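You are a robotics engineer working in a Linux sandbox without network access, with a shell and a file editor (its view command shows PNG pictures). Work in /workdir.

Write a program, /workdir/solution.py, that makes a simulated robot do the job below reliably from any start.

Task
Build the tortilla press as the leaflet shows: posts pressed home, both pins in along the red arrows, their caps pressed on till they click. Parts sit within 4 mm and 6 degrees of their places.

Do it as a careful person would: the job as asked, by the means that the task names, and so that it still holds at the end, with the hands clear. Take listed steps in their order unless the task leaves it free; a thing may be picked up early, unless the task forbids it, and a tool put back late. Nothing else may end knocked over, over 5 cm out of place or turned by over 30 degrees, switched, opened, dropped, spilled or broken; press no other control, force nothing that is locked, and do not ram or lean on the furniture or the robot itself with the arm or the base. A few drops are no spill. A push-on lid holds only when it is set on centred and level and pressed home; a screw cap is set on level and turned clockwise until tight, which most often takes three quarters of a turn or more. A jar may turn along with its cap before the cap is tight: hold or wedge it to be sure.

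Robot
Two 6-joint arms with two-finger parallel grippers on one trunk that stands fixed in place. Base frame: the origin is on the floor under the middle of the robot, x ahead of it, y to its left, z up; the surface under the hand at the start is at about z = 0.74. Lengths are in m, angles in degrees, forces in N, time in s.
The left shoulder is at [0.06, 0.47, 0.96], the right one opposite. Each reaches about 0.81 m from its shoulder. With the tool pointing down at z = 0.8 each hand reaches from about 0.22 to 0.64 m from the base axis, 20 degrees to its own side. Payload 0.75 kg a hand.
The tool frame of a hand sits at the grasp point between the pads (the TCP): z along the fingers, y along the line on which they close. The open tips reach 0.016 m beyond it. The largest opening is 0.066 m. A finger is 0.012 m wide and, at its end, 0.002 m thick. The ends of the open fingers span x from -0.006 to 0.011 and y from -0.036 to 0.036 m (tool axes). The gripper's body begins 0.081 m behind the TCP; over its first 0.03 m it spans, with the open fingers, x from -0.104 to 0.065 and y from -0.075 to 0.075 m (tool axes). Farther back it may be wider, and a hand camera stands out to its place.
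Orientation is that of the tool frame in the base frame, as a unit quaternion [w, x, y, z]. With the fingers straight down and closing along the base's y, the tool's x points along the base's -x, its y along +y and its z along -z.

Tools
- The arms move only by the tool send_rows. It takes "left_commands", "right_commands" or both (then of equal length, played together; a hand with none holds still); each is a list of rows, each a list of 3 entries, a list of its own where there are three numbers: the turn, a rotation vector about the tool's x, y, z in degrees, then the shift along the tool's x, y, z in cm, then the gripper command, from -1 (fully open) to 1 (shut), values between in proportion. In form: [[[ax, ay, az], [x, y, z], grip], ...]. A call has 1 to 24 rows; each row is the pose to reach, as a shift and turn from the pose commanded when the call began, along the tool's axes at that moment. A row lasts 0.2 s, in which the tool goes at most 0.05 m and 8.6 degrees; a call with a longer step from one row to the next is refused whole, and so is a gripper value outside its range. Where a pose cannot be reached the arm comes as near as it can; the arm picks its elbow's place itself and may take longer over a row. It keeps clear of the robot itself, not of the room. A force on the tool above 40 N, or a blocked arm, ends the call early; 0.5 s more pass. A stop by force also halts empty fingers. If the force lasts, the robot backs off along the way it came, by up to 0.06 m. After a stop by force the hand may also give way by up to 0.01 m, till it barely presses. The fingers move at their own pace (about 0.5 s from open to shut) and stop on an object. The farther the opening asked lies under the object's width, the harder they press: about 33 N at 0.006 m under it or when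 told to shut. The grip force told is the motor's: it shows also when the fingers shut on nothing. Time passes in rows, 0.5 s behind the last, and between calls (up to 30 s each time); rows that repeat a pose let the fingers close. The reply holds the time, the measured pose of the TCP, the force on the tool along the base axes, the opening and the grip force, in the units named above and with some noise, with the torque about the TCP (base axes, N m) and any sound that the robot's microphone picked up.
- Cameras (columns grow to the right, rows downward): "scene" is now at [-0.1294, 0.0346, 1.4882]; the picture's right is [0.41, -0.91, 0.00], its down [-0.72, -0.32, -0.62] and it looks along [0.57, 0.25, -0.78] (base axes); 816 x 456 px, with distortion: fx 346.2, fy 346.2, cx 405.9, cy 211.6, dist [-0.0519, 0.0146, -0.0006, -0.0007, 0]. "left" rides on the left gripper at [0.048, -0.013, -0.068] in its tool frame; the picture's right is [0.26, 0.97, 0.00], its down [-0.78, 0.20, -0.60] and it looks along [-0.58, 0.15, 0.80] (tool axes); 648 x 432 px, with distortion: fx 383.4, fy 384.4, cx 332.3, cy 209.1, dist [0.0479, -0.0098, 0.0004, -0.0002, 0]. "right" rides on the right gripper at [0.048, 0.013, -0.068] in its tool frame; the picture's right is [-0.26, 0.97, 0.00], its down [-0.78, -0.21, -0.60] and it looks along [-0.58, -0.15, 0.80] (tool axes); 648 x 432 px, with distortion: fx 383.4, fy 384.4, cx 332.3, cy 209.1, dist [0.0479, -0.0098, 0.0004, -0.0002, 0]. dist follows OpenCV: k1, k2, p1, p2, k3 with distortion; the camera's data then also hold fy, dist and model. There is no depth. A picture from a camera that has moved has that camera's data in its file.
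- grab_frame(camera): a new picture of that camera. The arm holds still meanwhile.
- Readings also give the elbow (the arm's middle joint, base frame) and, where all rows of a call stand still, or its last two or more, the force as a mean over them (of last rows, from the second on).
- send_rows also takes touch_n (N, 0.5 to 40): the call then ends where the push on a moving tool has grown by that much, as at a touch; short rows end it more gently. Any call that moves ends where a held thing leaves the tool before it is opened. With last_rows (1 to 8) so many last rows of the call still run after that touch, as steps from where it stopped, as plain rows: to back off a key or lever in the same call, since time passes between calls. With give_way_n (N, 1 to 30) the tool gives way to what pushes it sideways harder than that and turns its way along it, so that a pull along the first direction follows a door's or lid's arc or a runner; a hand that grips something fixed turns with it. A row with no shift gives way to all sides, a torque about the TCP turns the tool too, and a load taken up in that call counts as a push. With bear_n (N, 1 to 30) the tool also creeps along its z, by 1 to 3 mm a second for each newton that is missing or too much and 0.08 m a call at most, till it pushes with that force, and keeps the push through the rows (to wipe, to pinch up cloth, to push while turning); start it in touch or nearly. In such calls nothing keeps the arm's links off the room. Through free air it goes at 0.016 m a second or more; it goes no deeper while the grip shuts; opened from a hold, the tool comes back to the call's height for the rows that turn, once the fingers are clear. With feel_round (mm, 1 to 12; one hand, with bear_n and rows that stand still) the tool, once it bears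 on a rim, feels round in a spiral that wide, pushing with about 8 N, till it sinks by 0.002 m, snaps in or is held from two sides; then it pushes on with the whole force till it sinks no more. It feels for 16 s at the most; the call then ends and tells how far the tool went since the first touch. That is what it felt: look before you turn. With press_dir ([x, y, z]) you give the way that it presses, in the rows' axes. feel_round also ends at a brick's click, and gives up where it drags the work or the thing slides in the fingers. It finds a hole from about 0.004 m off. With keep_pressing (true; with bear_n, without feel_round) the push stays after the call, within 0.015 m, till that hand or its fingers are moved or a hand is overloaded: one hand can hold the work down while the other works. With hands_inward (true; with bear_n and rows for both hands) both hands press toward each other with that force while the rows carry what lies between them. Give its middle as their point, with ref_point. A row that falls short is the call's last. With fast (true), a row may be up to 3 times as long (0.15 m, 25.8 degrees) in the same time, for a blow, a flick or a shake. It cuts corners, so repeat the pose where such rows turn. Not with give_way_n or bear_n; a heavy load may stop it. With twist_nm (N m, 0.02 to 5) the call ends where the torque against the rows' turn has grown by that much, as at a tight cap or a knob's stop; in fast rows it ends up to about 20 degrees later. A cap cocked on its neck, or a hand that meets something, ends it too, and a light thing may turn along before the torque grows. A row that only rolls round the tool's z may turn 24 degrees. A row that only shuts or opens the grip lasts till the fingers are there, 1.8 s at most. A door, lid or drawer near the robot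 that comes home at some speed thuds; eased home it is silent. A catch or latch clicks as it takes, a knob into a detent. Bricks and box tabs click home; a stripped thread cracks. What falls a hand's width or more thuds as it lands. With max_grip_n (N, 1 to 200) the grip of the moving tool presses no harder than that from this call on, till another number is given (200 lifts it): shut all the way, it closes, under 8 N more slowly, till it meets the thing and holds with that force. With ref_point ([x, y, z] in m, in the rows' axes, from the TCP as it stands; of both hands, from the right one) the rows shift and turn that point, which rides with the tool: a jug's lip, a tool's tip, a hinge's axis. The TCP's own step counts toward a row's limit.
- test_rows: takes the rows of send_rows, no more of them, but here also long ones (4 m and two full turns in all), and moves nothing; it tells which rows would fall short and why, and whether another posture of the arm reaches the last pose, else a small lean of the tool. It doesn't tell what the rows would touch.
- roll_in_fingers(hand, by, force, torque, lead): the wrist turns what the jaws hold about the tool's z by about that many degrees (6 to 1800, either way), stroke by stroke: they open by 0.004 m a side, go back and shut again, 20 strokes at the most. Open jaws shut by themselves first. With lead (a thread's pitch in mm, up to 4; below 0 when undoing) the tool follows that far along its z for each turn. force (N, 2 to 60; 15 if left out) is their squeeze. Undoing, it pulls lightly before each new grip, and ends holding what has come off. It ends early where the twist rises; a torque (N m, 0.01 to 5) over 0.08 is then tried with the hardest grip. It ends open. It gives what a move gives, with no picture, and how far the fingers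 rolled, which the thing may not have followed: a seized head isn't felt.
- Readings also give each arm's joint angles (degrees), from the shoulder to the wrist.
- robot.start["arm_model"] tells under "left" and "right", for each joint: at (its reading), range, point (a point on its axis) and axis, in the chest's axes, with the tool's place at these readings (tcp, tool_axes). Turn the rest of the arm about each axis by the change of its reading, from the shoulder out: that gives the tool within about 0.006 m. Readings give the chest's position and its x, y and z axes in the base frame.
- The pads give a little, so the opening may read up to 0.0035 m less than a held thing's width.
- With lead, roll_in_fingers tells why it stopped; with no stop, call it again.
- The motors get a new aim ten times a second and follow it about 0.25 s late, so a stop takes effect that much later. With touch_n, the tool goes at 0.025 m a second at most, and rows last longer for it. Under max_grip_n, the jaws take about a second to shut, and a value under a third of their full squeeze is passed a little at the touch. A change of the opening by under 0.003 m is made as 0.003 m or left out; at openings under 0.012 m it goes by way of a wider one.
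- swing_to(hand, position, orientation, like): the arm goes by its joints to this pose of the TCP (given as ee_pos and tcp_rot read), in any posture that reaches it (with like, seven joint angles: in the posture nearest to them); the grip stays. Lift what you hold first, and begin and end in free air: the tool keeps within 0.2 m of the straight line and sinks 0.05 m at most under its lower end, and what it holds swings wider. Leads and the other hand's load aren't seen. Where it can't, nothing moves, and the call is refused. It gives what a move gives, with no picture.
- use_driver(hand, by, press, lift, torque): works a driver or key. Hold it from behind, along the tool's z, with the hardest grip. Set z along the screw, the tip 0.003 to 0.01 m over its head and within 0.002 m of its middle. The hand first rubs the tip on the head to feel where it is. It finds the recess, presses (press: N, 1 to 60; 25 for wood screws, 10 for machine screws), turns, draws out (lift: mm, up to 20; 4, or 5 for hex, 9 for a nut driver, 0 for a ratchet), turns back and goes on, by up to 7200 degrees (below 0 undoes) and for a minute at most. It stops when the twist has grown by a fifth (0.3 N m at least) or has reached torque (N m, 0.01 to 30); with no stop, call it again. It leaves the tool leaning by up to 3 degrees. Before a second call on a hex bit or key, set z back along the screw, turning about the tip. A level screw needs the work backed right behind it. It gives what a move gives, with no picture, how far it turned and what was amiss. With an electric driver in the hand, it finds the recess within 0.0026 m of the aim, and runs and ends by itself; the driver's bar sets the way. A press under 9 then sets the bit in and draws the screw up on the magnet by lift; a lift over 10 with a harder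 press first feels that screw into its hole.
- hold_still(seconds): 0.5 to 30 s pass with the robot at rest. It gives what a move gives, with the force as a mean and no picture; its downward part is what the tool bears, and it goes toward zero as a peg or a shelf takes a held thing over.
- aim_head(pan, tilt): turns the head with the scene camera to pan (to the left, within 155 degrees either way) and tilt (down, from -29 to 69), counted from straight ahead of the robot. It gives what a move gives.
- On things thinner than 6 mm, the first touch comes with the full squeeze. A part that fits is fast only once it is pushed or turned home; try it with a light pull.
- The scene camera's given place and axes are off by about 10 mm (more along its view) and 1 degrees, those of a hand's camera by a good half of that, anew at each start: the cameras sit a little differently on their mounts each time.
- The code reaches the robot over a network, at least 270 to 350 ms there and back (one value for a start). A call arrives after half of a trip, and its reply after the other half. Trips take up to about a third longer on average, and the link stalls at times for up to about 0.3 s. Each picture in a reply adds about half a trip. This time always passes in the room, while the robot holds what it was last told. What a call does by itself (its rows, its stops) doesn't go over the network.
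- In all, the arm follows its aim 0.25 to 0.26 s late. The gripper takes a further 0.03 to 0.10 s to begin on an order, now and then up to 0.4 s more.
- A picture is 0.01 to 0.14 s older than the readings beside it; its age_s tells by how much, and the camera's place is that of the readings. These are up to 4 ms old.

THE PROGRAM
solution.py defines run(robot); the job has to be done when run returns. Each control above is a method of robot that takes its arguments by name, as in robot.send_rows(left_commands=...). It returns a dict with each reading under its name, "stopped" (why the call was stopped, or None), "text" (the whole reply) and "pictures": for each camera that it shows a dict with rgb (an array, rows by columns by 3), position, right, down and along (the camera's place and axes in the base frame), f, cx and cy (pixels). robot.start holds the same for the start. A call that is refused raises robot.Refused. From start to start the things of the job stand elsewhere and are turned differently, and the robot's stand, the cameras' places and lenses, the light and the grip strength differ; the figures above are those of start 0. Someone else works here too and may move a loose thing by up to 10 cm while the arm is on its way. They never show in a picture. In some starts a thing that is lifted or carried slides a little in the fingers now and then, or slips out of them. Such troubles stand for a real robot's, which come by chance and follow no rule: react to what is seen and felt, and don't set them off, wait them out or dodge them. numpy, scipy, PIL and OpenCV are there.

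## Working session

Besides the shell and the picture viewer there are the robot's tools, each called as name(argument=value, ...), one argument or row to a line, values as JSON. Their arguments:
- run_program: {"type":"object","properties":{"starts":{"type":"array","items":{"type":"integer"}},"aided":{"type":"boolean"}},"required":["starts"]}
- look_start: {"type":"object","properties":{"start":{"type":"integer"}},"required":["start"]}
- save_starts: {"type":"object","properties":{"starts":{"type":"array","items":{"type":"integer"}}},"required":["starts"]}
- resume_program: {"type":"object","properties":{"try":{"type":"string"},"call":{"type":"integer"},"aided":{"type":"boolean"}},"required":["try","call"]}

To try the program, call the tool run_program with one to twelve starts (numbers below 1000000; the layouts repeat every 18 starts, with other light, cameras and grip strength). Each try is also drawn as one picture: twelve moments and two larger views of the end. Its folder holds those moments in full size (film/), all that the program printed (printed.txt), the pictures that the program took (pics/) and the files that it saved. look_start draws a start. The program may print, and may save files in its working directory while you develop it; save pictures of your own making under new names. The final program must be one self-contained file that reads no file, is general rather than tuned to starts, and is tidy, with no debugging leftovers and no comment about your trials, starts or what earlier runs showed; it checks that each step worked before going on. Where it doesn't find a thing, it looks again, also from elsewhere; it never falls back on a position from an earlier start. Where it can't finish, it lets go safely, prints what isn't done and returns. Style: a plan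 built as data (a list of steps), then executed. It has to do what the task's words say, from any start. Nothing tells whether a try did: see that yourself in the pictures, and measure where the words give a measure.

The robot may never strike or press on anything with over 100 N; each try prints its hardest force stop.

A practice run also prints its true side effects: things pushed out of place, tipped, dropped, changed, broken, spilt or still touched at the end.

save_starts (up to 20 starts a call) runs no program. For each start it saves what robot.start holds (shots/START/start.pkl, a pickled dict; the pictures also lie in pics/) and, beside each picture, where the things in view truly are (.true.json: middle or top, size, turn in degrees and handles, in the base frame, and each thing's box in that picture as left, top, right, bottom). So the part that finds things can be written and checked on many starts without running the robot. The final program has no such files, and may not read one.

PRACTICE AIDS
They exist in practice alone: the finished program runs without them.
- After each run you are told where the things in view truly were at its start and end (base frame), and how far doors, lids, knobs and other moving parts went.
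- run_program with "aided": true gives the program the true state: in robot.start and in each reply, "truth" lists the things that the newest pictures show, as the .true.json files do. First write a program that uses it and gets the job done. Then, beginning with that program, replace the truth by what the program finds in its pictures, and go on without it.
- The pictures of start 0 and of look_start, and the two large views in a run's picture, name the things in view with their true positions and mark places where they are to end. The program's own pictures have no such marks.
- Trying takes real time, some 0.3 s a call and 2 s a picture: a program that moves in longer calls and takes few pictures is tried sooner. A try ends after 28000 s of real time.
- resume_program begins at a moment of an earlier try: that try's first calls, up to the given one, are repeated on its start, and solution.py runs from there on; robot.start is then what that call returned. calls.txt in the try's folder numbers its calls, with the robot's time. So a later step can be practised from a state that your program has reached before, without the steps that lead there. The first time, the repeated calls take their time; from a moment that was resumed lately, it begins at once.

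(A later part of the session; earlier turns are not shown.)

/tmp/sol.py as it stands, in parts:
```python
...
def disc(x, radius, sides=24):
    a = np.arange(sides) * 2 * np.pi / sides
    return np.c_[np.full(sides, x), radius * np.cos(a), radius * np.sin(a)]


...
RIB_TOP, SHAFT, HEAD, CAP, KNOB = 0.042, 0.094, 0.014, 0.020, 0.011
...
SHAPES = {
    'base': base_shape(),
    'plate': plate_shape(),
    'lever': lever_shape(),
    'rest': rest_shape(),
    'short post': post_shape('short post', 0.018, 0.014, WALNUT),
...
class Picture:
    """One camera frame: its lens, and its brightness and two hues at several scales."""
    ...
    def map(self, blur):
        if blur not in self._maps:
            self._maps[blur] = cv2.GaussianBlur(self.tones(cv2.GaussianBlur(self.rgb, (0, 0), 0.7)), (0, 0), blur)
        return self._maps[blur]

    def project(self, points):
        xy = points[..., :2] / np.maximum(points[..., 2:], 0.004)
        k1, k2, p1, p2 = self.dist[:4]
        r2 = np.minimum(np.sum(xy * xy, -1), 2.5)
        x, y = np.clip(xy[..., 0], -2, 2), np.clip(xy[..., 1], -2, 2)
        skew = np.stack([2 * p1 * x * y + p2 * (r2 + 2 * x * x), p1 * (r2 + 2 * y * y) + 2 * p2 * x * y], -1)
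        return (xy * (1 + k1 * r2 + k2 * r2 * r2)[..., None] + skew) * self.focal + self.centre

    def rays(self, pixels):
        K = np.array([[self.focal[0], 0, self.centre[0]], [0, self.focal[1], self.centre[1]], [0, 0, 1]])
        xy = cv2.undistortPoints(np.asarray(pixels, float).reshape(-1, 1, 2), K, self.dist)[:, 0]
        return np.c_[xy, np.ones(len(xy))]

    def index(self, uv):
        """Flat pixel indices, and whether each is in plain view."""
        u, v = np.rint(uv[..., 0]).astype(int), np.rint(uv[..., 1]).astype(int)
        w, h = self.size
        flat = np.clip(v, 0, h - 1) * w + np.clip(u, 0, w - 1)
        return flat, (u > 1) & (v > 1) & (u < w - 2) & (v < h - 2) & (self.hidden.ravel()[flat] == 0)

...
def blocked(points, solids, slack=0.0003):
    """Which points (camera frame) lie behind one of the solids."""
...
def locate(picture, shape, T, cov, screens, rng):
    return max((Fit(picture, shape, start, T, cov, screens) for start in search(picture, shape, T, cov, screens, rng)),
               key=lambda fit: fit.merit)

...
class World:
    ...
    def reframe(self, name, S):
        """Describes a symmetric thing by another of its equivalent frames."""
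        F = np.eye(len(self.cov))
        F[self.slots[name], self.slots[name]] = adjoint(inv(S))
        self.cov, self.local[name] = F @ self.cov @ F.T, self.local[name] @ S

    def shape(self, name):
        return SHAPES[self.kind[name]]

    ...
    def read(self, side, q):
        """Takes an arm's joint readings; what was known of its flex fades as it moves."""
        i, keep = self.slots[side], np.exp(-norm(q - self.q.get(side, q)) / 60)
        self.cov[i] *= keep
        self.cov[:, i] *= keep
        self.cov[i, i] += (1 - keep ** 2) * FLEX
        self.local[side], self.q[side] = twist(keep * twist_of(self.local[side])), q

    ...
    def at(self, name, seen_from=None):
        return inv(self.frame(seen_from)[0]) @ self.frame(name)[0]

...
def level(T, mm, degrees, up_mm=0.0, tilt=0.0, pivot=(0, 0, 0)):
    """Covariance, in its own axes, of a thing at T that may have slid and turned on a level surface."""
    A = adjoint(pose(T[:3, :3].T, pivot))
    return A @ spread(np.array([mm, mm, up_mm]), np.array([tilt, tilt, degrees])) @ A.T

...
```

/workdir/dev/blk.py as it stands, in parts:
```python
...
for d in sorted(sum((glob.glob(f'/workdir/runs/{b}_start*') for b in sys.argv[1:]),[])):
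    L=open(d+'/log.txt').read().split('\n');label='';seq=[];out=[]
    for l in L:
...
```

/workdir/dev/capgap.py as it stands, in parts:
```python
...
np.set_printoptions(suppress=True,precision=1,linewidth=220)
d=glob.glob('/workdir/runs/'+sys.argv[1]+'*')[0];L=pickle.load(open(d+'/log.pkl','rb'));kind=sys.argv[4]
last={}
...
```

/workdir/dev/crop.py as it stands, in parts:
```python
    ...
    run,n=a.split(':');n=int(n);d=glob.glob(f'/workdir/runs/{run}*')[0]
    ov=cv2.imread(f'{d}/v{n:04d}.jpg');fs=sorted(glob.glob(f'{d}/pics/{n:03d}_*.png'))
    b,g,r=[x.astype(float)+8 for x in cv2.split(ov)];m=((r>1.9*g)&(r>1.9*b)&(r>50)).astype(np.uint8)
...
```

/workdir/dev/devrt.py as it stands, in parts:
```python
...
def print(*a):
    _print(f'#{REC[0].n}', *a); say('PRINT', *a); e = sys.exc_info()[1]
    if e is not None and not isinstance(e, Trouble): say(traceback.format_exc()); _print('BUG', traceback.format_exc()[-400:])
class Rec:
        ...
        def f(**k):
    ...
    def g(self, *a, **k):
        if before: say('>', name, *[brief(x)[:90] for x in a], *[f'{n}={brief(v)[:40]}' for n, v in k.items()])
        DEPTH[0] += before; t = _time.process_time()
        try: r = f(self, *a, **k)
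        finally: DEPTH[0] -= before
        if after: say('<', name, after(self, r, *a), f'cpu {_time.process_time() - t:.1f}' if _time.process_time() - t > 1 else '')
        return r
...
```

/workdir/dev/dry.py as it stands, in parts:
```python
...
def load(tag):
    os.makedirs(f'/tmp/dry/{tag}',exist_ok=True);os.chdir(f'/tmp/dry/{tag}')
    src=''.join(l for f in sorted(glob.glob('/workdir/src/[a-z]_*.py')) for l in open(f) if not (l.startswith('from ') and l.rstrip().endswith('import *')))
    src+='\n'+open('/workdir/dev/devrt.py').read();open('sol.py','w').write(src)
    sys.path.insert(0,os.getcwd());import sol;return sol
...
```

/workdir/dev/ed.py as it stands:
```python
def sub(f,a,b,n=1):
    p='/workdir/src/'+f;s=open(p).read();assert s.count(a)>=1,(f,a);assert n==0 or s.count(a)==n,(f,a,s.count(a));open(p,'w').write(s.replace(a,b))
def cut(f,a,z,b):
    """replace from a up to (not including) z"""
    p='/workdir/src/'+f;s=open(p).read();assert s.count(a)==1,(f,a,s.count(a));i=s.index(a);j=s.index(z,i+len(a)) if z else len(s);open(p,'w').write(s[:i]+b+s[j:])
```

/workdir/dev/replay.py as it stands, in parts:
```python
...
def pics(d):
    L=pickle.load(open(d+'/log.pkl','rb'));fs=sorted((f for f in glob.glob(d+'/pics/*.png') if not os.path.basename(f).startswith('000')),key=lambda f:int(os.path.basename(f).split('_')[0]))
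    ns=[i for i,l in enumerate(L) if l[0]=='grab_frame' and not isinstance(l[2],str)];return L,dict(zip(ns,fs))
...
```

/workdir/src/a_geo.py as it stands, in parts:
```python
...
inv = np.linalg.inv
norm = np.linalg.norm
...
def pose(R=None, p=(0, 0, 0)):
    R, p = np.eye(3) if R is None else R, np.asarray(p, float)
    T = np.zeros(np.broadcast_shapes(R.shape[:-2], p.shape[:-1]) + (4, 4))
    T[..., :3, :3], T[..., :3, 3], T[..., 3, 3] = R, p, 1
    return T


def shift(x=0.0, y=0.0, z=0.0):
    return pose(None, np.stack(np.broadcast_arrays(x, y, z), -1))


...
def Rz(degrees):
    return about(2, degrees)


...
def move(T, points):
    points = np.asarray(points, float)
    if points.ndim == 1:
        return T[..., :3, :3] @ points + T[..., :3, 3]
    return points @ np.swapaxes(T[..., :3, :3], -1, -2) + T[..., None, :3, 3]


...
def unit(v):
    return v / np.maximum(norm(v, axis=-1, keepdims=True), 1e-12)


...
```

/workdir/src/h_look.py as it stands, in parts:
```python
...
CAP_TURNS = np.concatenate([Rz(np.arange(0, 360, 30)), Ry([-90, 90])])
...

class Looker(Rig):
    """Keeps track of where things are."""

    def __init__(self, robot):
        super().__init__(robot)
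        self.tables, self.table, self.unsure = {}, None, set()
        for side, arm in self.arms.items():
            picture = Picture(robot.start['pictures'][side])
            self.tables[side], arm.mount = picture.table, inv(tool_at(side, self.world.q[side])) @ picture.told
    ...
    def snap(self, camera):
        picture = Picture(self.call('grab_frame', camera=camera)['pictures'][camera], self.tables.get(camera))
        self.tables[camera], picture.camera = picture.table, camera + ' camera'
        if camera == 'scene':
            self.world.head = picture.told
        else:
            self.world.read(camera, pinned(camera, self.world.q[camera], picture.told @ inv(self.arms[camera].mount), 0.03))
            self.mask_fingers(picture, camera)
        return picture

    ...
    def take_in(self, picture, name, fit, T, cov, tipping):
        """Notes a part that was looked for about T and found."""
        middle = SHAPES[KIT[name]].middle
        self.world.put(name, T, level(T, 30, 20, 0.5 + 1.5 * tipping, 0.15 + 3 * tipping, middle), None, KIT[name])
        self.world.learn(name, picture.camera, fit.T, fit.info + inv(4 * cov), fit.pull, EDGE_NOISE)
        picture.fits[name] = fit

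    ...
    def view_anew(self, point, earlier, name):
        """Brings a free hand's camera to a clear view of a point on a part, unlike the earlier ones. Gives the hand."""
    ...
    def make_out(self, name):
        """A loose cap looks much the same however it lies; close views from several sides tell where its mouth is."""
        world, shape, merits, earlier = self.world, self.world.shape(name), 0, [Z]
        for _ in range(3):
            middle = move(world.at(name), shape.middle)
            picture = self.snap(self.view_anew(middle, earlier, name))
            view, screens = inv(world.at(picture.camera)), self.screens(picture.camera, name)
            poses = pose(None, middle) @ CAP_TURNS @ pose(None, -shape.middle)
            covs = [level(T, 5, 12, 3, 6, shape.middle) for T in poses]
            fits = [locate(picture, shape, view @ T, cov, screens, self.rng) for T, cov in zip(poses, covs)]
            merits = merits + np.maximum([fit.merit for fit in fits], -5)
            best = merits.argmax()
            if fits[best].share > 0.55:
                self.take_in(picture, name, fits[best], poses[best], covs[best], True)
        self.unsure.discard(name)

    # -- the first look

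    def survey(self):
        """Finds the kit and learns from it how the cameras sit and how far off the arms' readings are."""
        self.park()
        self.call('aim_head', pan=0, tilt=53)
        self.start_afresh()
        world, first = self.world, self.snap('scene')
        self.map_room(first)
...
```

View /tmp/m.jpg

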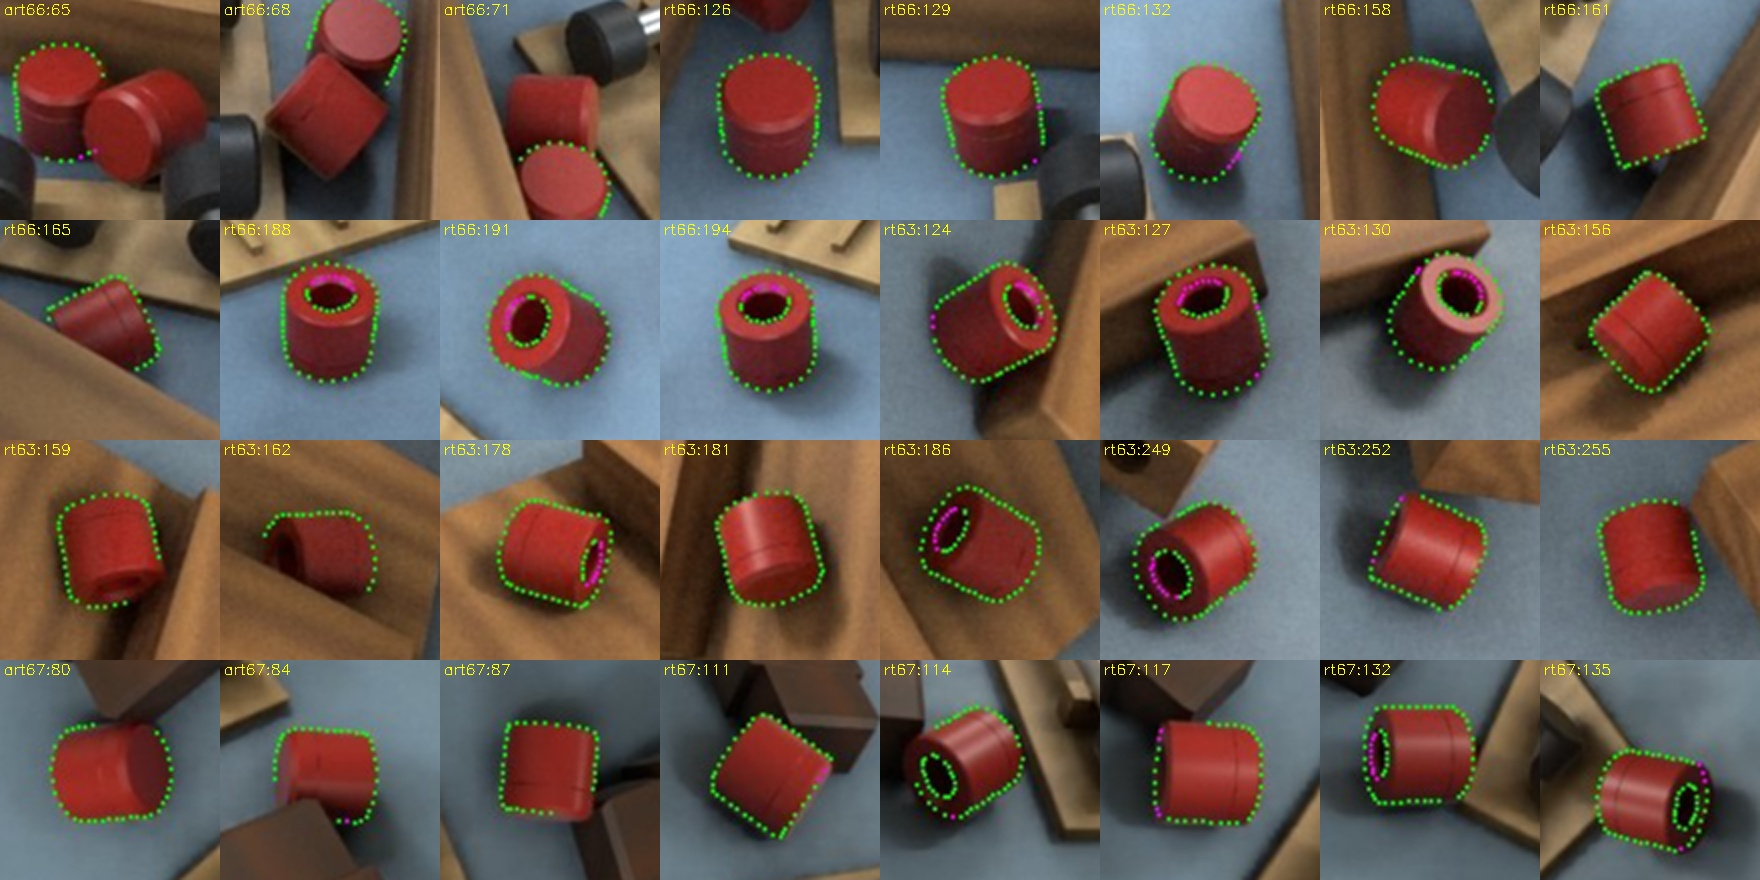

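```bash
cd /workdir; cat > /tmp/e1.py <<'EOF'
import sys; sys.path.insert(0,'/workdir/dev')
from ed import *
sub('h_look.py', '''class Looker(Rig):''', '''def mouth_sign(picture, T, screens):
    """Whether a cap, at T in the camera's frame, shows its dark bore at the end where it should: up to 1 if so, -1 if not."""
    facing = unit(move(T, (CAP / 2, 0, 0))) @ T[:3, 0]
    rim, middle = (move(T, disc(CAP * (facing < 0), radius)) for radius in (0.0085, 0.0025))
    if abs(facing) < 0.35 or blocked(middle, screens).any() or not picture.index(picture.project(middle))[1].all():
        return 0.0
    rim, middle = (np.median(picture.map(0.5)[..., 0].ravel()[picture.index(picture.project(points))[0]]) for points in (rim, middle))
    return facing * np.clip((rim - middle - 0.14) / 0.14, -1, 1)


class Looker(Rig):''')
cut('h_look.py', "        world, shape, merits, earlier = self.world", "    # -- the first look", '''        world, shape, earlier = self.world, self.world.shape(name), [Z]
        merits = signs = np.zeros(len(CAP_TURNS))
        for _ in range(3):
            middle = move(world.at(name), shape.middle)
            picture = self.snap(self.view_anew(middle, earlier, name))
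            view, screens = inv(world.at(picture.camera)), self.screens(picture.camera, name)
            poses = pose(None, middle) @ CAP_TURNS @ pose(None, -shape.middle)
            covs = [level(T, 5, 12, 3, 6, shape.middle) for T in poses]
            fits = [locate(picture, shape, view @ T, cov, screens, self.rng) for T, cov in zip(poses, covs)]
            merits = merits + [max(fit.merit, -5) for fit in fits]
            signs = signs + [mouth_sign(picture, fit.T, screens) * (fit.share > 0.7) for fit in fits]
            best = merits.argmax()
            if fits[best].share > 0.55:
                self.take_in(picture, name, fits[best], poses[best], covs[best], True)
                if signs[best] < 0:
                    world.reframe(name, shift(CAP) @ Rz(180))
        self.unsure.discard(name)

''')
EOF
python3 /tmp/e1.py
cat > dev/tmouth.py <<'EOF'
import sys,os,re,glob,json,pickle,cv2,numpy as np
sys.path.insert(0,'/workdir/src');from h_look import *
rng=np.random.default_rng(0);shape=SHAPES['cap'];tiles=[]
for d in sorted(glob.glob('/workdir/runs/019_*')):
    L=pickle.load(open(d+'/log.pkl','rb'));txt=open(d+'/log.txt').read()
    pics=sorted(glob.glob(d+'/pics/*.png'));grabs=[i for i,(n,k,r) in enumerate(L) if n=='grab_frame']
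    byn={int(os.path.basename(p).split('_')[0]):p for p in pics}
    for n in sorted(set(map(int,re.findall(r'#(\d+) +merits',txt)))):
        cam=L[n][1]['camera'];f=[p for p in pics if os.path.basename(p) in (f'{n:03d}_{cam}.png',f'{n+1:03d}_{cam}.png')]
        if not f: print('nopic',n);continue
        dd=json.load(open(f[0][:-4]+'.json'));dd['rgb']=cv2.imread(f[0])[:,:,::-1].copy();p=Picture(dd)
        ov=cv2.rotate(cv2.imread(f'{d}/v{n:04d}.jpg'),cv2.ROTATE_180).astype(int);g=np.argwhere((ov[...,1]>200)&(ov[...,0]<90)&(ov[...,2]<90))
        if len(g)<30: continue
        uv=(g.min(0)+g.max(0))[::-1]/2;caps=[np.array(x['centre']) for x in L[n][2]['truth'] if 'cap' in x['name']]
        if not caps: continue
        view=inv(p.told);c=min(caps,key=lambda c:norm(p.project(move(view,c))-uv));mid=move(p.told,p.rays(uv)[0]*move(view,c)[2])
        poses=pose(None,mid)@CAP_TURNS@pose(None,-shape.middle)
        fits=[locate(p,shape,view@T,level(T,4,12,4,6,shape.middle),[],rng) for T in poses];fit=max(fits,key=lambda f:f.merit);T=fit.T
        facing=unit(move(T,(CAP/2,0,0)))@T[:3,0]
        rim,m=(np.median(p.map(.5)[...,0].ravel()[p.index(p.project(move(T,disc(CAP*(facing<0),r))))[0]]) for r in (.0085,.0025))
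        if abs(facing)<.3: continue
        t=cv2.resize(cv2.getRectSubPix(dd['rgb'][:,:,::-1].copy(),(90,90),tuple(map(float,uv))),(130,130));t=cv2.convertScaleAbs(t,alpha=1.3)
        cv2.putText(t,f'{rim-m:.2f} f{facing:.1f}',(2,13),0,.45,(0,255,255),1);tiles.append((rim-m,t))
tiles=[t for _,t in sorted(tiles,key=lambda x:x[0])]
while len(tiles)%12: tiles.append(np.zeros_like(tiles[0]))
cv2.imwrite('/tmp/m.jpg',np.vstack([np.hstack(tiles[i:i+12]) for i in range(0,len(tiles),12)]))
EOF
python3 dev/tmouth.py | tail -3
```

```text
nopic 188
nopic 191
nopic 258[ WARN:0@6.463] global loadsave.cpp:275 findDecoder imread_('/workdir/runs/019_start66/v0261.jpg'): can't open/read file: check file path/integrity
Traceback (most recent call last):
  File "/workdir/dev/tmouth.py", line 12, in <module>
    ov=cv2.rotate(cv2.imread(f'{d}/v{n:04d}.jpg'),cv2.ROTATE_180).astype(int);g=np.argwhere((ov[...,1]>200)&(ov[...,0]<90)&(ov[...,2]<90))
       ^^^^^^^^^^^^^^^^^^^^^^^^^^^^^^^^^^^^^^^^^^^^^^^^^^^^^^^^^^^^^^^^^
AttributeError: 'NoneType' object has no attribute 'astype'
```

View /tmp/m.jpg

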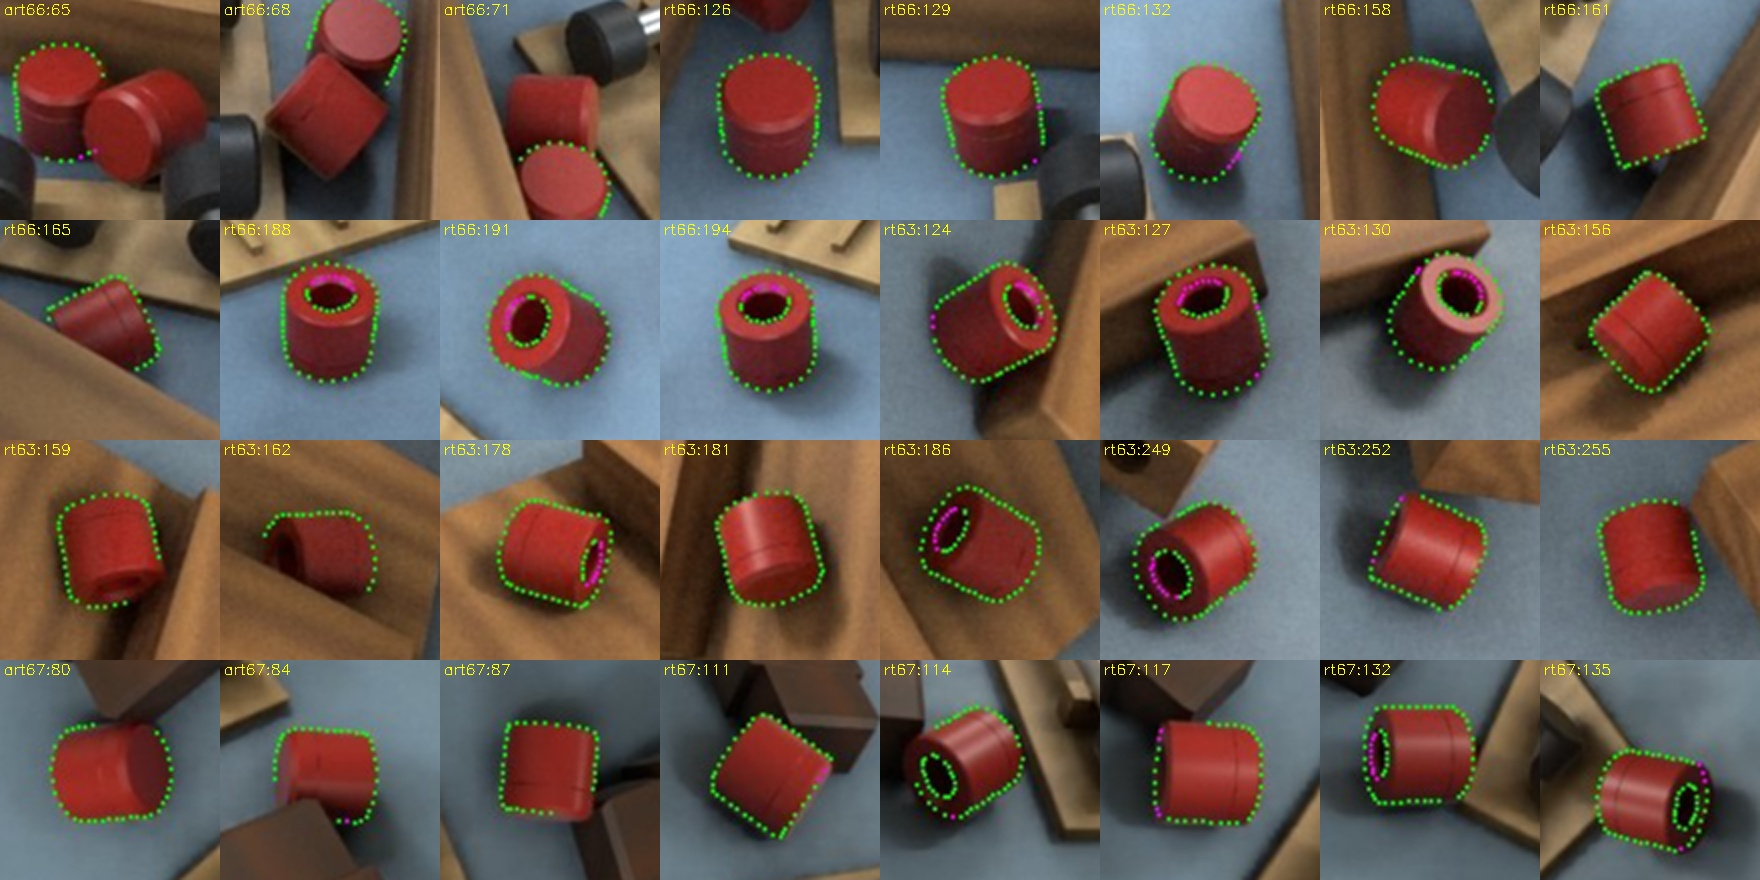

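```bash
cd /workdir && ls && wc -l src/*.py && cat build.sh && ls dev && ls runs 2>/dev/null | tail -30
```

```text
build.sh
dev
pics
runs
shots
solution.py
src
start0
   110 src/a_geo.py
   192 src/b_shapes.py
   130 src/c_arms.py
   286 src/d_see.py
   128 src/e_find.py
   129 src/f_world.py
   272 src/g_rig.py
   337 src/h_look.py
   293 src/i_plan.py
   381 src/j_handle.py
   368 src/k_build.py
    68 src/l_job.py
  2694 total
#!/bin/bash
# usage: build.sh [extra dev files...]
cd /workdir
cat src/[a-z]_*.py | grep -v -E '^from [a-z]_[a-z]+ import \*$' > /tmp/sol.py
for f in "$@"; do echo >> /tmp/sol.py; cat $f >> /tmp/sol.py; done
cp /tmp/sol.py solution.py; python3 -c "import ast;ast.parse(open('/workdir/solution.py').read())" && wc -l solution.py
G.pkl
blk.py
c1.py
c2.py
c3.py
c4.py
c5.py
calls.py
capgap.py
crop.py
dev.py
devrt.py
dry.py
e1.py
e2.py
e3.py
ed.py
fake.py
final.py
fitview.py
forcetips.py
geo.py
kin.py
lay.py
lg
mont.py
off.py
parts_dev.py
presses.py
rec.py
replay.py
resume.py
see.py
shapes.py
tfind.py
tmouth.py
top.py
util.py
x1.py
x2.py
x_drop.py
x_press.py
015_start76
016_start76
017_start56
017_start59
017_start61
017_start63
017_start64
017_start66
017_start67
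017_start68
017_start69
017_start73
017_start74
017_start76
018_start56
018_start59
018_start61
018_start63
018_start64
018_start66
018_start67
018_start68
018_start69
018_start73
018_start74
018_start76
019_start61
019_start63
019_start66
019_start67
```

```bash
cd /workdir && cat src/h_look.py
```

```text
from g_rig import *

# ---------------------------------------------------------------- looking

KIT = {'base': 'base', 'plate': 'plate', 'lever': 'lever', 'rest': 'rest',
       **{name: kind for name, (kind, _) in ON_REST.items()},
       **{f'{kind} {i}': kind for kind in ('tall post', 'short post') for i in (1, 2)}}
LEAFLET = Shape().loft([ring(x, 0.2, -0.215, 0.215, z) for x, z in ((-0.012, 0), (0.115, 0.275))], STEEL, 0.03).done()
FLAT = ('base', 'rest')
PAD = np.array([0.0047, 0, 0.009])
CAP_TURNS = np.concatenate([Rz(np.arange(0, 360, 30)), Ry([-90, 90])])


def in_fingers(T, mm, degrees):
    """Covariance, in its own axes, of a thing at T in the tool's frame that may have slid between the pads."""
    A = adjoint(inv(T) @ pose(None, PAD))
    return A @ spread(mm * np.array([1, 0.15, 1]), degrees * np.array([0.2, 1, 0.2])) @ A.T


def mouth_sign(picture, T, screens):
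    """Whether a cap, at T in the camera's frame, shows its dark bore at the end where it should: up to 1 if so, -1 if not."""
    facing = unit(move(T, (CAP / 2, 0, 0))) @ T[:3, 0]
    rim, middle = (move(T, disc(CAP * (facing < 0), radius)) for radius in (0.0085, 0.0025))
    if abs(facing) < 0.35 or blocked(middle, screens).any() or not picture.index(picture.project(middle))[1].all():
        return 0.0
    rim, middle = (np.median(picture.map(0.5)[..., 0].ravel()[picture.index(picture.project(points))[0]]) for points in (rim, middle))
    return facing * np.clip((rim - middle - 0.14) / 0.14, -1, 1)


class Looker(Rig):
    """Keeps track of where things are."""

    def __init__(self, robot):
        super().__init__(robot)
        self.tables, self.table, self.unsure = {}, None, set()
        for side, arm in self.arms.items():
            picture = Picture(robot.start['pictures'][side])
            self.tables[side], arm.mount = picture.table, inv(tool_at(side, self.world.q[side])) @ picture.told
        self.start_afresh()

    def start_afresh(self):
        """Forgets all but where the hand cameras sit, which the fingertips in their first pictures tell."""
        readings, self.world = self.world.q, World()
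        world = self.world
        world.q = readings
        world.put('scene camera', np.eye(4), spread(np.array([7, 7, 12]), 0.8), 'head')
        for side, arm in self.arms.items():
            camera = side + ' camera'
            world.put(camera, arm.mount, spread(np.array([4, 4, 6]), 0.4), side)
            fit = locate(Picture(self.robot.start['pictures'][side]), finger_shape(self.robot.start[side + '_opening']),
                         inv(arm.mount), world.doubt(side, camera), (), self.rng)
            if fit.share > 0.5:
                world.learn(side, camera, fit.T, fit.info, fit.pull, spread(0.1, 0.1))

    def snap(self, camera):
        picture = Picture(self.call('grab_frame', camera=camera)['pictures'][camera], self.tables.get(camera))
        self.tables[camera], picture.camera = picture.table, camera + ' camera'
        if camera == 'scene':
            self.world.head = picture.told
        else:
            self.world.read(camera, pinned(camera, self.world.q[camera], picture.told @ inv(self.arms[camera].mount), 0.03))
            self.mask_fingers(picture, camera)
        return picture

    def mask_fingers(self, picture, side):
        for corners in hand(self.arms[side].opening).corners[:6]:
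            picture.paint(picture.hidden, move(self.world.at(side, side + ' camera'), corners), 1)
        return picture

    def in_view(self, camera, but):
        """All that could stand in a camera's way, in its frame."""
        view, own = inv(self.world.at(camera)), camera.split()[0]
        bodies = self.bodies([*but, own])
        held = self.world.held(own)
        if held and held not in but:
            bodies.append((self.world.at(held), self.world.shape(held)))
        return [(view @ T, shape) for T, shape in bodies]

    def screens(self, camera, *but):
        return [solid for T, shape in self.in_view(camera, but) for solid in solids_at(shape.solids, T)]

    def may_have_moved(self, name):
        """How far a thing may have got since it was last seen, short of being taken away."""
        world = self.world
        if name in world.slack:
            return world.slack[name]
        if world.parent[name] in SIDES:
            return in_fingers(world.local[name], 6, 12)
        tipping = float(name not in FLAT)
        return level(world.at(name), 6, 4, tipping, tipping, world.shape(name).middle)

    def spot(self, picture, name, stays=False):
        """Looks for a thing about where it should be: True if it is there, False if not, None if out of view."""
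        world, camera, moved = self.world, picture.camera, self.may_have_moved(name)
        T, cov = world.at(name, camera), world.doubt(name, camera) + spread(0.4, 0.3)
        fit = picture.fits[name] = locate(picture, world.shape(name), T, cov, self.screens(camera, name), self.rng)
        if fit.seen < 14:
            return None
        if (fit.share < 0.8 or fit.surprise > 15) and moved.any() and not stays:
            whole, screens = world.whole(name, KIT[name]), self.screens(camera, name, *world.riders(name))
            stayed = Fit(picture, whole, fit.T, T, cov, screens) if world.riders(name) else fit
            other = locate(picture, whole, T, cov + moved, screens, self.rng)
            convincing = other.merit > stayed.merit + 3 + 0.07 * other.seen * (stayed.share > 0.55)
            least_share, least_seen = (0.72, 130) if name in FLAT else (0.64, 24)
            if convincing and other.share > least_share and other.seen > least_seen and other.surprise < 40:
                fit = picture.fits[name] = other
                world.loosen(name, moved)
        if fit.share < 0.55 or fit.surprise > 40:
            return False
        world.learn(name, camera, fit.T, fit.info, fit.pull, EDGE_NOISE)
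        return True

    def look(self, camera, *names):
        picture = self.snap(camera)
        return {name: self.spot(picture, name) for name in names}

    # -- finding

    def explained(self, picture, but):
        """The material that each pixel should show, going by all that is known."""
        canvas = np.full(picture.hidden.shape, BLUE, np.uint8)
        for T, shape in sorted(self.in_view(picture.camera, but), key=lambda body: -norm(move(body[0], body[1].middle))):
            for corners, stuff in zip(shape.corners, shape.stuffs):
                picture.paint(canvas, move(T, corners), stuff if shape in SHAPES.values() else UNKNOWN, 2)
            for corners in shape.marks:
                picture.paint(canvas, move(T, corners), UNKNOWN, 1)
        return np.where(picture.hidden > 0, UNKNOWN, canvas)

    def surfaces(self, raised, but):
        """Where a part may lie, as pairs of a height and a mask on the map."""
        (x0, y0), (x1, y1) = self.table
        surfaces = [(TABLE, (MAP_X > x0 - 0.08) & (MAP_X < x1) & (MAP_Y > y0) & (MAP_Y < y1))]
        for name, top in (('base', DECK), ('plate', 0.02), ('rest', 0.004)):
            if raised and name in self.world.kind and name != but:
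                T, size = self.world.at(name), self.world.shape(name).corners[0].max(0)
                on = move(inv(T), np.stack([MAP_X, MAP_Y, 0 * MAP_X], -1))
                surfaces.append((T[2, 3] + top, (abs(on[..., :2]) < size[:2] + 0.03).all(-1)))
        return [surface for surface in surfaces if surface[1].any()]

    def find(self, picture, name, thorough=False):
        """Searches a whole picture for a part, lying the usual way on the table or, if thorough, in any way."""
        world, camera, kind = self.world, picture.camera, KIT[name]
        shape, view, riders = world.whole(name, kind), inv(world.at(camera)), world.riders(name)
        before = world.at(name) if name in world.slots else None
        explained, doubt = self.explained(picture, [name, *riders]), np.sqrt(np.diag(world.doubt(camera)))
        tipping = thorough and name not in FLAT
        seen = [sighting for height, allowed in self.surfaces(tipping, name) for rest in RESTS[kind][:None if thorough else 1]
                for sighting in sightings(picture, view, explained, allowed, kind, rest, height)]
        if thorough and before is not None:
            seen.append((0.5, before))
        if thorough and 'rest' in world.kind:
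            seen += [(0.7, world.at('rest') @ T) for other, T in ON_REST.values() if other == kind
                     and all(gap(world.at(n), world.at('rest') @ T)[0] > 0.01 for n in world.kind if n != name)]
        screens, best, best_merit = self.screens(camera, name, *riders), None, -np.inf
        for score, T in sorted(seen, key=lambda sighting: -sighting[0])[:24]:
            cov = level(T, 5, 5 if shape.radius > 0.02 else 12, 1 + 1000 * doubt[2], 0.5 + np.degrees(doubt[3]) + 3 * tipping, shape.middle)
            fit = locate(picture, shape, view @ T, cov, screens, self.rng)
            merit = fit.merit + score * min(fit.seen, 150) * 0.6
            if before is not None and shape.radius > 0.1:
                merit -= gap(before, T)[1] / 10
            if fit.share > 0.6 and fit.seen > min(330 * shape.radius, 24) and merit > best_merit:
                best, best_merit = (fit, T, cov), merit
        if best:
            self.take_in(picture, name, *best, tipping)
            self.unsure |= {name} if kind == 'cap' else set()
        return bool(best)

    def take_in(self, picture, name, fit, T, cov, tipping):
        """Notes a part that was looked for about T and found."""
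        middle = SHAPES[KIT[name]].middle
        self.world.put(name, T, level(T, 30, 20, 0.5 + 1.5 * tipping, 0.15 + 3 * tipping, middle), None, KIT[name])
        self.world.learn(name, picture.camera, fit.T, fit.info + inv(4 * cov), fit.pull, EDGE_NOISE)
        picture.fits[name] = fit

    def map_room(self, picture):
        view = inv(self.world.at('scene camera'))
        self.table = (_, y0), (x1, y1) = table_top(picture, view)
        foot = leaflet_foot(picture, view, self.table)
        y0, y1 = min(y0, -0.62), max(y1, 0.555)
        walls = [(0, x1, y1 + 0.01, y1 + 0.2), (0, x1, y0 - 0.2, y0), (x1, x1 + 0.2, y0, y1)]
        self.fixtures = [(np.eye(4), TRUNK)] + [(foot, LEAFLET)] * (foot is not None)
        self.fixtures += [(np.eye(4), Shape().loft([ring(*wall, z) for z in (TABLE, 1.4)], BLACK, 0.2).done()) for wall in walls]

    def find_kit(self, picture):
        """Searches the scene picture for all parts that aren't known yet."""
        for name in KIT:
            if name in self.world.kind:
                continue
            if name in ON_REST:
                if 'rest' in self.world.kind:
                    self.world.put(name, ON_REST[name][1], spread(np.array([2, 0.5, 0.4]), 0.5), 'rest', KIT[name])
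            else:
                self.find(picture, name)

    def take_stock(self):
        """Checks in a scene picture that the loose things are where they were, and searches for those that aren't."""
        world = self.world
        self.park()
        picture = self.snap('scene')
        for name in KIT:
            gone = name in world.kind and world.parent[name] in (None, 'rest') and self.spot(picture, name) is False
            if name not in world.kind or gone and (name not in ON_REST or picture.fits[name].share < 0.3):
                found = name not in ON_REST and self.find(picture, name) or self.find(picture, name, True)
                if name == 'base' and not found:
                    self.seek(name)

    def find_missing(self):
        for name in KIT:
            if name not in self.world.kind:
                self.take_stock()
            if name not in self.world.kind:
                self.seek(name)

    def seek(self, name):
        """Searches for a part with the hand cameras, all over the table."""
        world, (x0, _) = self.world, self.table[0]
        points = [np.array([x, y, TABLE]) for x in (x0 + 0.03, x0 + 0.28, x0 + 0.45) for y in (-0.1, 0.1, -0.36, 0.36)]
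        last = world.at(name)[:3, 3] if name in world.slots else np.array([0.1, 0, TABLE])
        for point in sorted(points, key=lambda point: norm(point - last)):
            side = 'left' if point[1] > 0 else 'right'
            self.park(OTHER[side])
            q = self.viewpoints(side, point, (0.3, 0.36), 140)
            if len(q) and not world.held(side):
                self.set_grip(side, WIDEST)
                self.go(side, q[0])
                picture = self.snap(side)
                if name not in ON_REST and self.find(picture, name) or self.find(picture, name, True):
                    return
        raise Trouble(f'the {KIT[name]} is nowhere to be seen')

    # -- where to look from

    def viewpoints(self, side, point, distances, lowest=105, keep_off=()):
        """Postures in which the hand's camera looks at a point, the easier ones first."""
        world, rng, n = self.world, self.rng, 2000
        eye = pose(None, point) @ Rz(rng.uniform(-180, 180, n)) @ Ry(rng.uniform(lowest, 180, n)) @ Rz(rng.uniform(-180, 180, n))
        T = eye @ shift(z=-rng.choice(distances, n)) @ Rx(rng.uniform(-12, 3, n)) @ inv(world.local[side + ' camera'])
        q = np.vstack([joints_for(side, T, flip) for flip in (1, -1)])
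        read = q - world.offsets[side]
        q = q[((read > LOWEST + 4) & (read < HIGHEST - 4)).all(1) & (abs(q[:, 4]) > 12)]
        q = q[np.argsort(norm((q - world.joints(side)) * SWEEP, axis=1) + rng.uniform(0, 0.8, len(q)))[:300]]
        return q[clearance(self.moving(side, q), self.bodies([side]) + list(keep_off)) > 0.032] if len(q) else q

    def take_view(self, side, point, groups, distances=(0.15, 0.2, 0.26), keep_off=(), known=spread(4, 3)):
        """Brings the hand's camera to where it adds most to what is known of how groups of things lie near a point."""
        world, camera = self.world, side + ' camera'
        postures = self.viewpoints(side, point, distances, keep_off=keep_off)[:24 * len(groups)]
        lens = self.mask_fingers(Picture(self.robot.start['pictures'][side]), side)
        screens = {name: solids_at(self.screens(camera, name), world.at(camera)) for group in groups for name in group}

        def doubt(q):
            view, noise = inv(tool_at(side, q) @ world.local[camera]), 0
            for group in groups:
                info = inv(spread(10, 8))
                for name in group:
                    T = world.at(name)
                    edges = Edges(lens, world.shape(name), view @ T, solids_at(screens[name], view), pitch=6)
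                    seen, A = lens.index(edges.uv)[1], adjoint(inv(T) @ pose(None, point))
                    info = info + A.T @ edges.tell(0.4 * seen * (seen.sum() > 10))[0] @ A
                noise = noise + inv(info)
            cov = inv(inv(known) + inv(noise))
            return np.sqrt(np.trace(cov[:3, :3]) + 0.05 ** 2 * np.trace(cov[3:, 3:])) * (1 + 0.25 * norm((q - world.joints(side)) * SWEEP))

        for q in sorted(postures, key=doubt)[:3]:
            with suppress(NoWay):
                self.go(side, q)
                return True
        return False

    def view_anew(self, point, earlier, name):
        """Brings a free hand's camera to a clear view of a point on a part, unlike the earlier ones. Gives the hand."""
        world = self.world
        for side in sorted((side for side in SIDES if not world.held(side)), key=lambda side: norm(point - shoulder(side))):
            camera, postures = side + ' camera', self.viewpoints(side, point, (0.14, 0.18), 120)[:150]
            eyes = (tool_at(side, postures) @ world.local[camera])[:, :3, 3] - point
            screens = solids_at(self.screens(camera, name), pose(None, -point) @ world.at(camera))
            novelty = np.minimum(np.min([angle(eyes, eye) for eye in earlier], 0), 50) * ~blocked(eyes, screens)
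            for i in np.argsort(-novelty.round(-1), kind='stable')[:3]:
                with suppress(NoWay):
                    self.park(OTHER[side])
                    self.set_grip(side, WIDEST)
                    self.go(side, postures[i])
                    earlier.append(eyes[i])
                    return side
        raise NoWay(f'there is no good view of the {KIT[name]}')

    def make_out(self, name):
        """A loose cap looks much the same however it lies; close views from several sides tell where its mouth is."""
        world, shape, earlier = self.world, self.world.shape(name), [Z]
        merits = signs = np.zeros(len(CAP_TURNS))
        for _ in range(3):
            middle = move(world.at(name), shape.middle)
            picture = self.snap(self.view_anew(middle, earlier, name))
            view, screens = inv(world.at(picture.camera)), self.screens(picture.camera, name)
            poses = pose(None, middle) @ CAP_TURNS @ pose(None, -shape.middle)
            covs = [level(T, 5, 12, 3, 6, shape.middle) for T in poses]
            fits = [locate(picture, shape, view @ T, cov, screens, self.rng) for T, cov in zip(poses, covs)]
            merits = merits + [max(fit.merit, -5) for fit in fits]
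            signs = signs + [mouth_sign(picture, fit.T, screens) * (fit.share > 0.7) for fit in fits]
            best = merits.argmax()
            if fits[best].share > 0.55:
                self.take_in(picture, name, fits[best], poses[best], covs[best], True)
                if signs[best] < 0:
                    world.reframe(name, shift(CAP) @ Rz(180))
        self.unsure.discard(name)

    # -- the first look

    def survey(self):
        """Finds the kit and learns from it how the cameras sit and how far off the arms' readings are."""
        self.park()
        self.call('aim_head', pan=0, tilt=53)
        self.start_afresh()
        world, first = self.world, self.snap('scene')
        self.map_room(first)
        self.find_kit(first)
        if 'base' not in world.kind:
            raise Trouble('the base is not in view')
        big = [name for name in world.kind if name not in ON_REST]
        before = {name: world.at(name, 'scene camera') for name in big}
        for side in SIDES:
            for offset in ((-0.13, 0, 0.03), (0.1, 0, 0.03), (-0.08, -SIDES[side] * 0.2, 0)):
                if self.take_view(side, world.at('base')[:3, 3] + offset, [['base']], (0.25, 0.3)):
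                    if self.look(side, *big)['base'] is False:
                        raise Trouble('the base is not where it was')
            self.park(side)
        last = self.snap('scene')
        for name, T in before.items():
            a, b = (locate(picture, SHAPES[KIT[name]], T, level(world.at(name), 2, 2, 0.1, 0.1), self.screens('scene camera', name), self.rng)
                    for picture in (first, last))
            if b.share < a.share - 0.25 or gap(a.T, b.T)[0] > 0.003:
                raise Trouble(f'the {KIT[name]} was moved while the cameras were being lined up on it')
        self.map_room(last)
        for name in KIT:
            if name not in world.kind:
                self.seek(name)
                self.find_kit(last)
```

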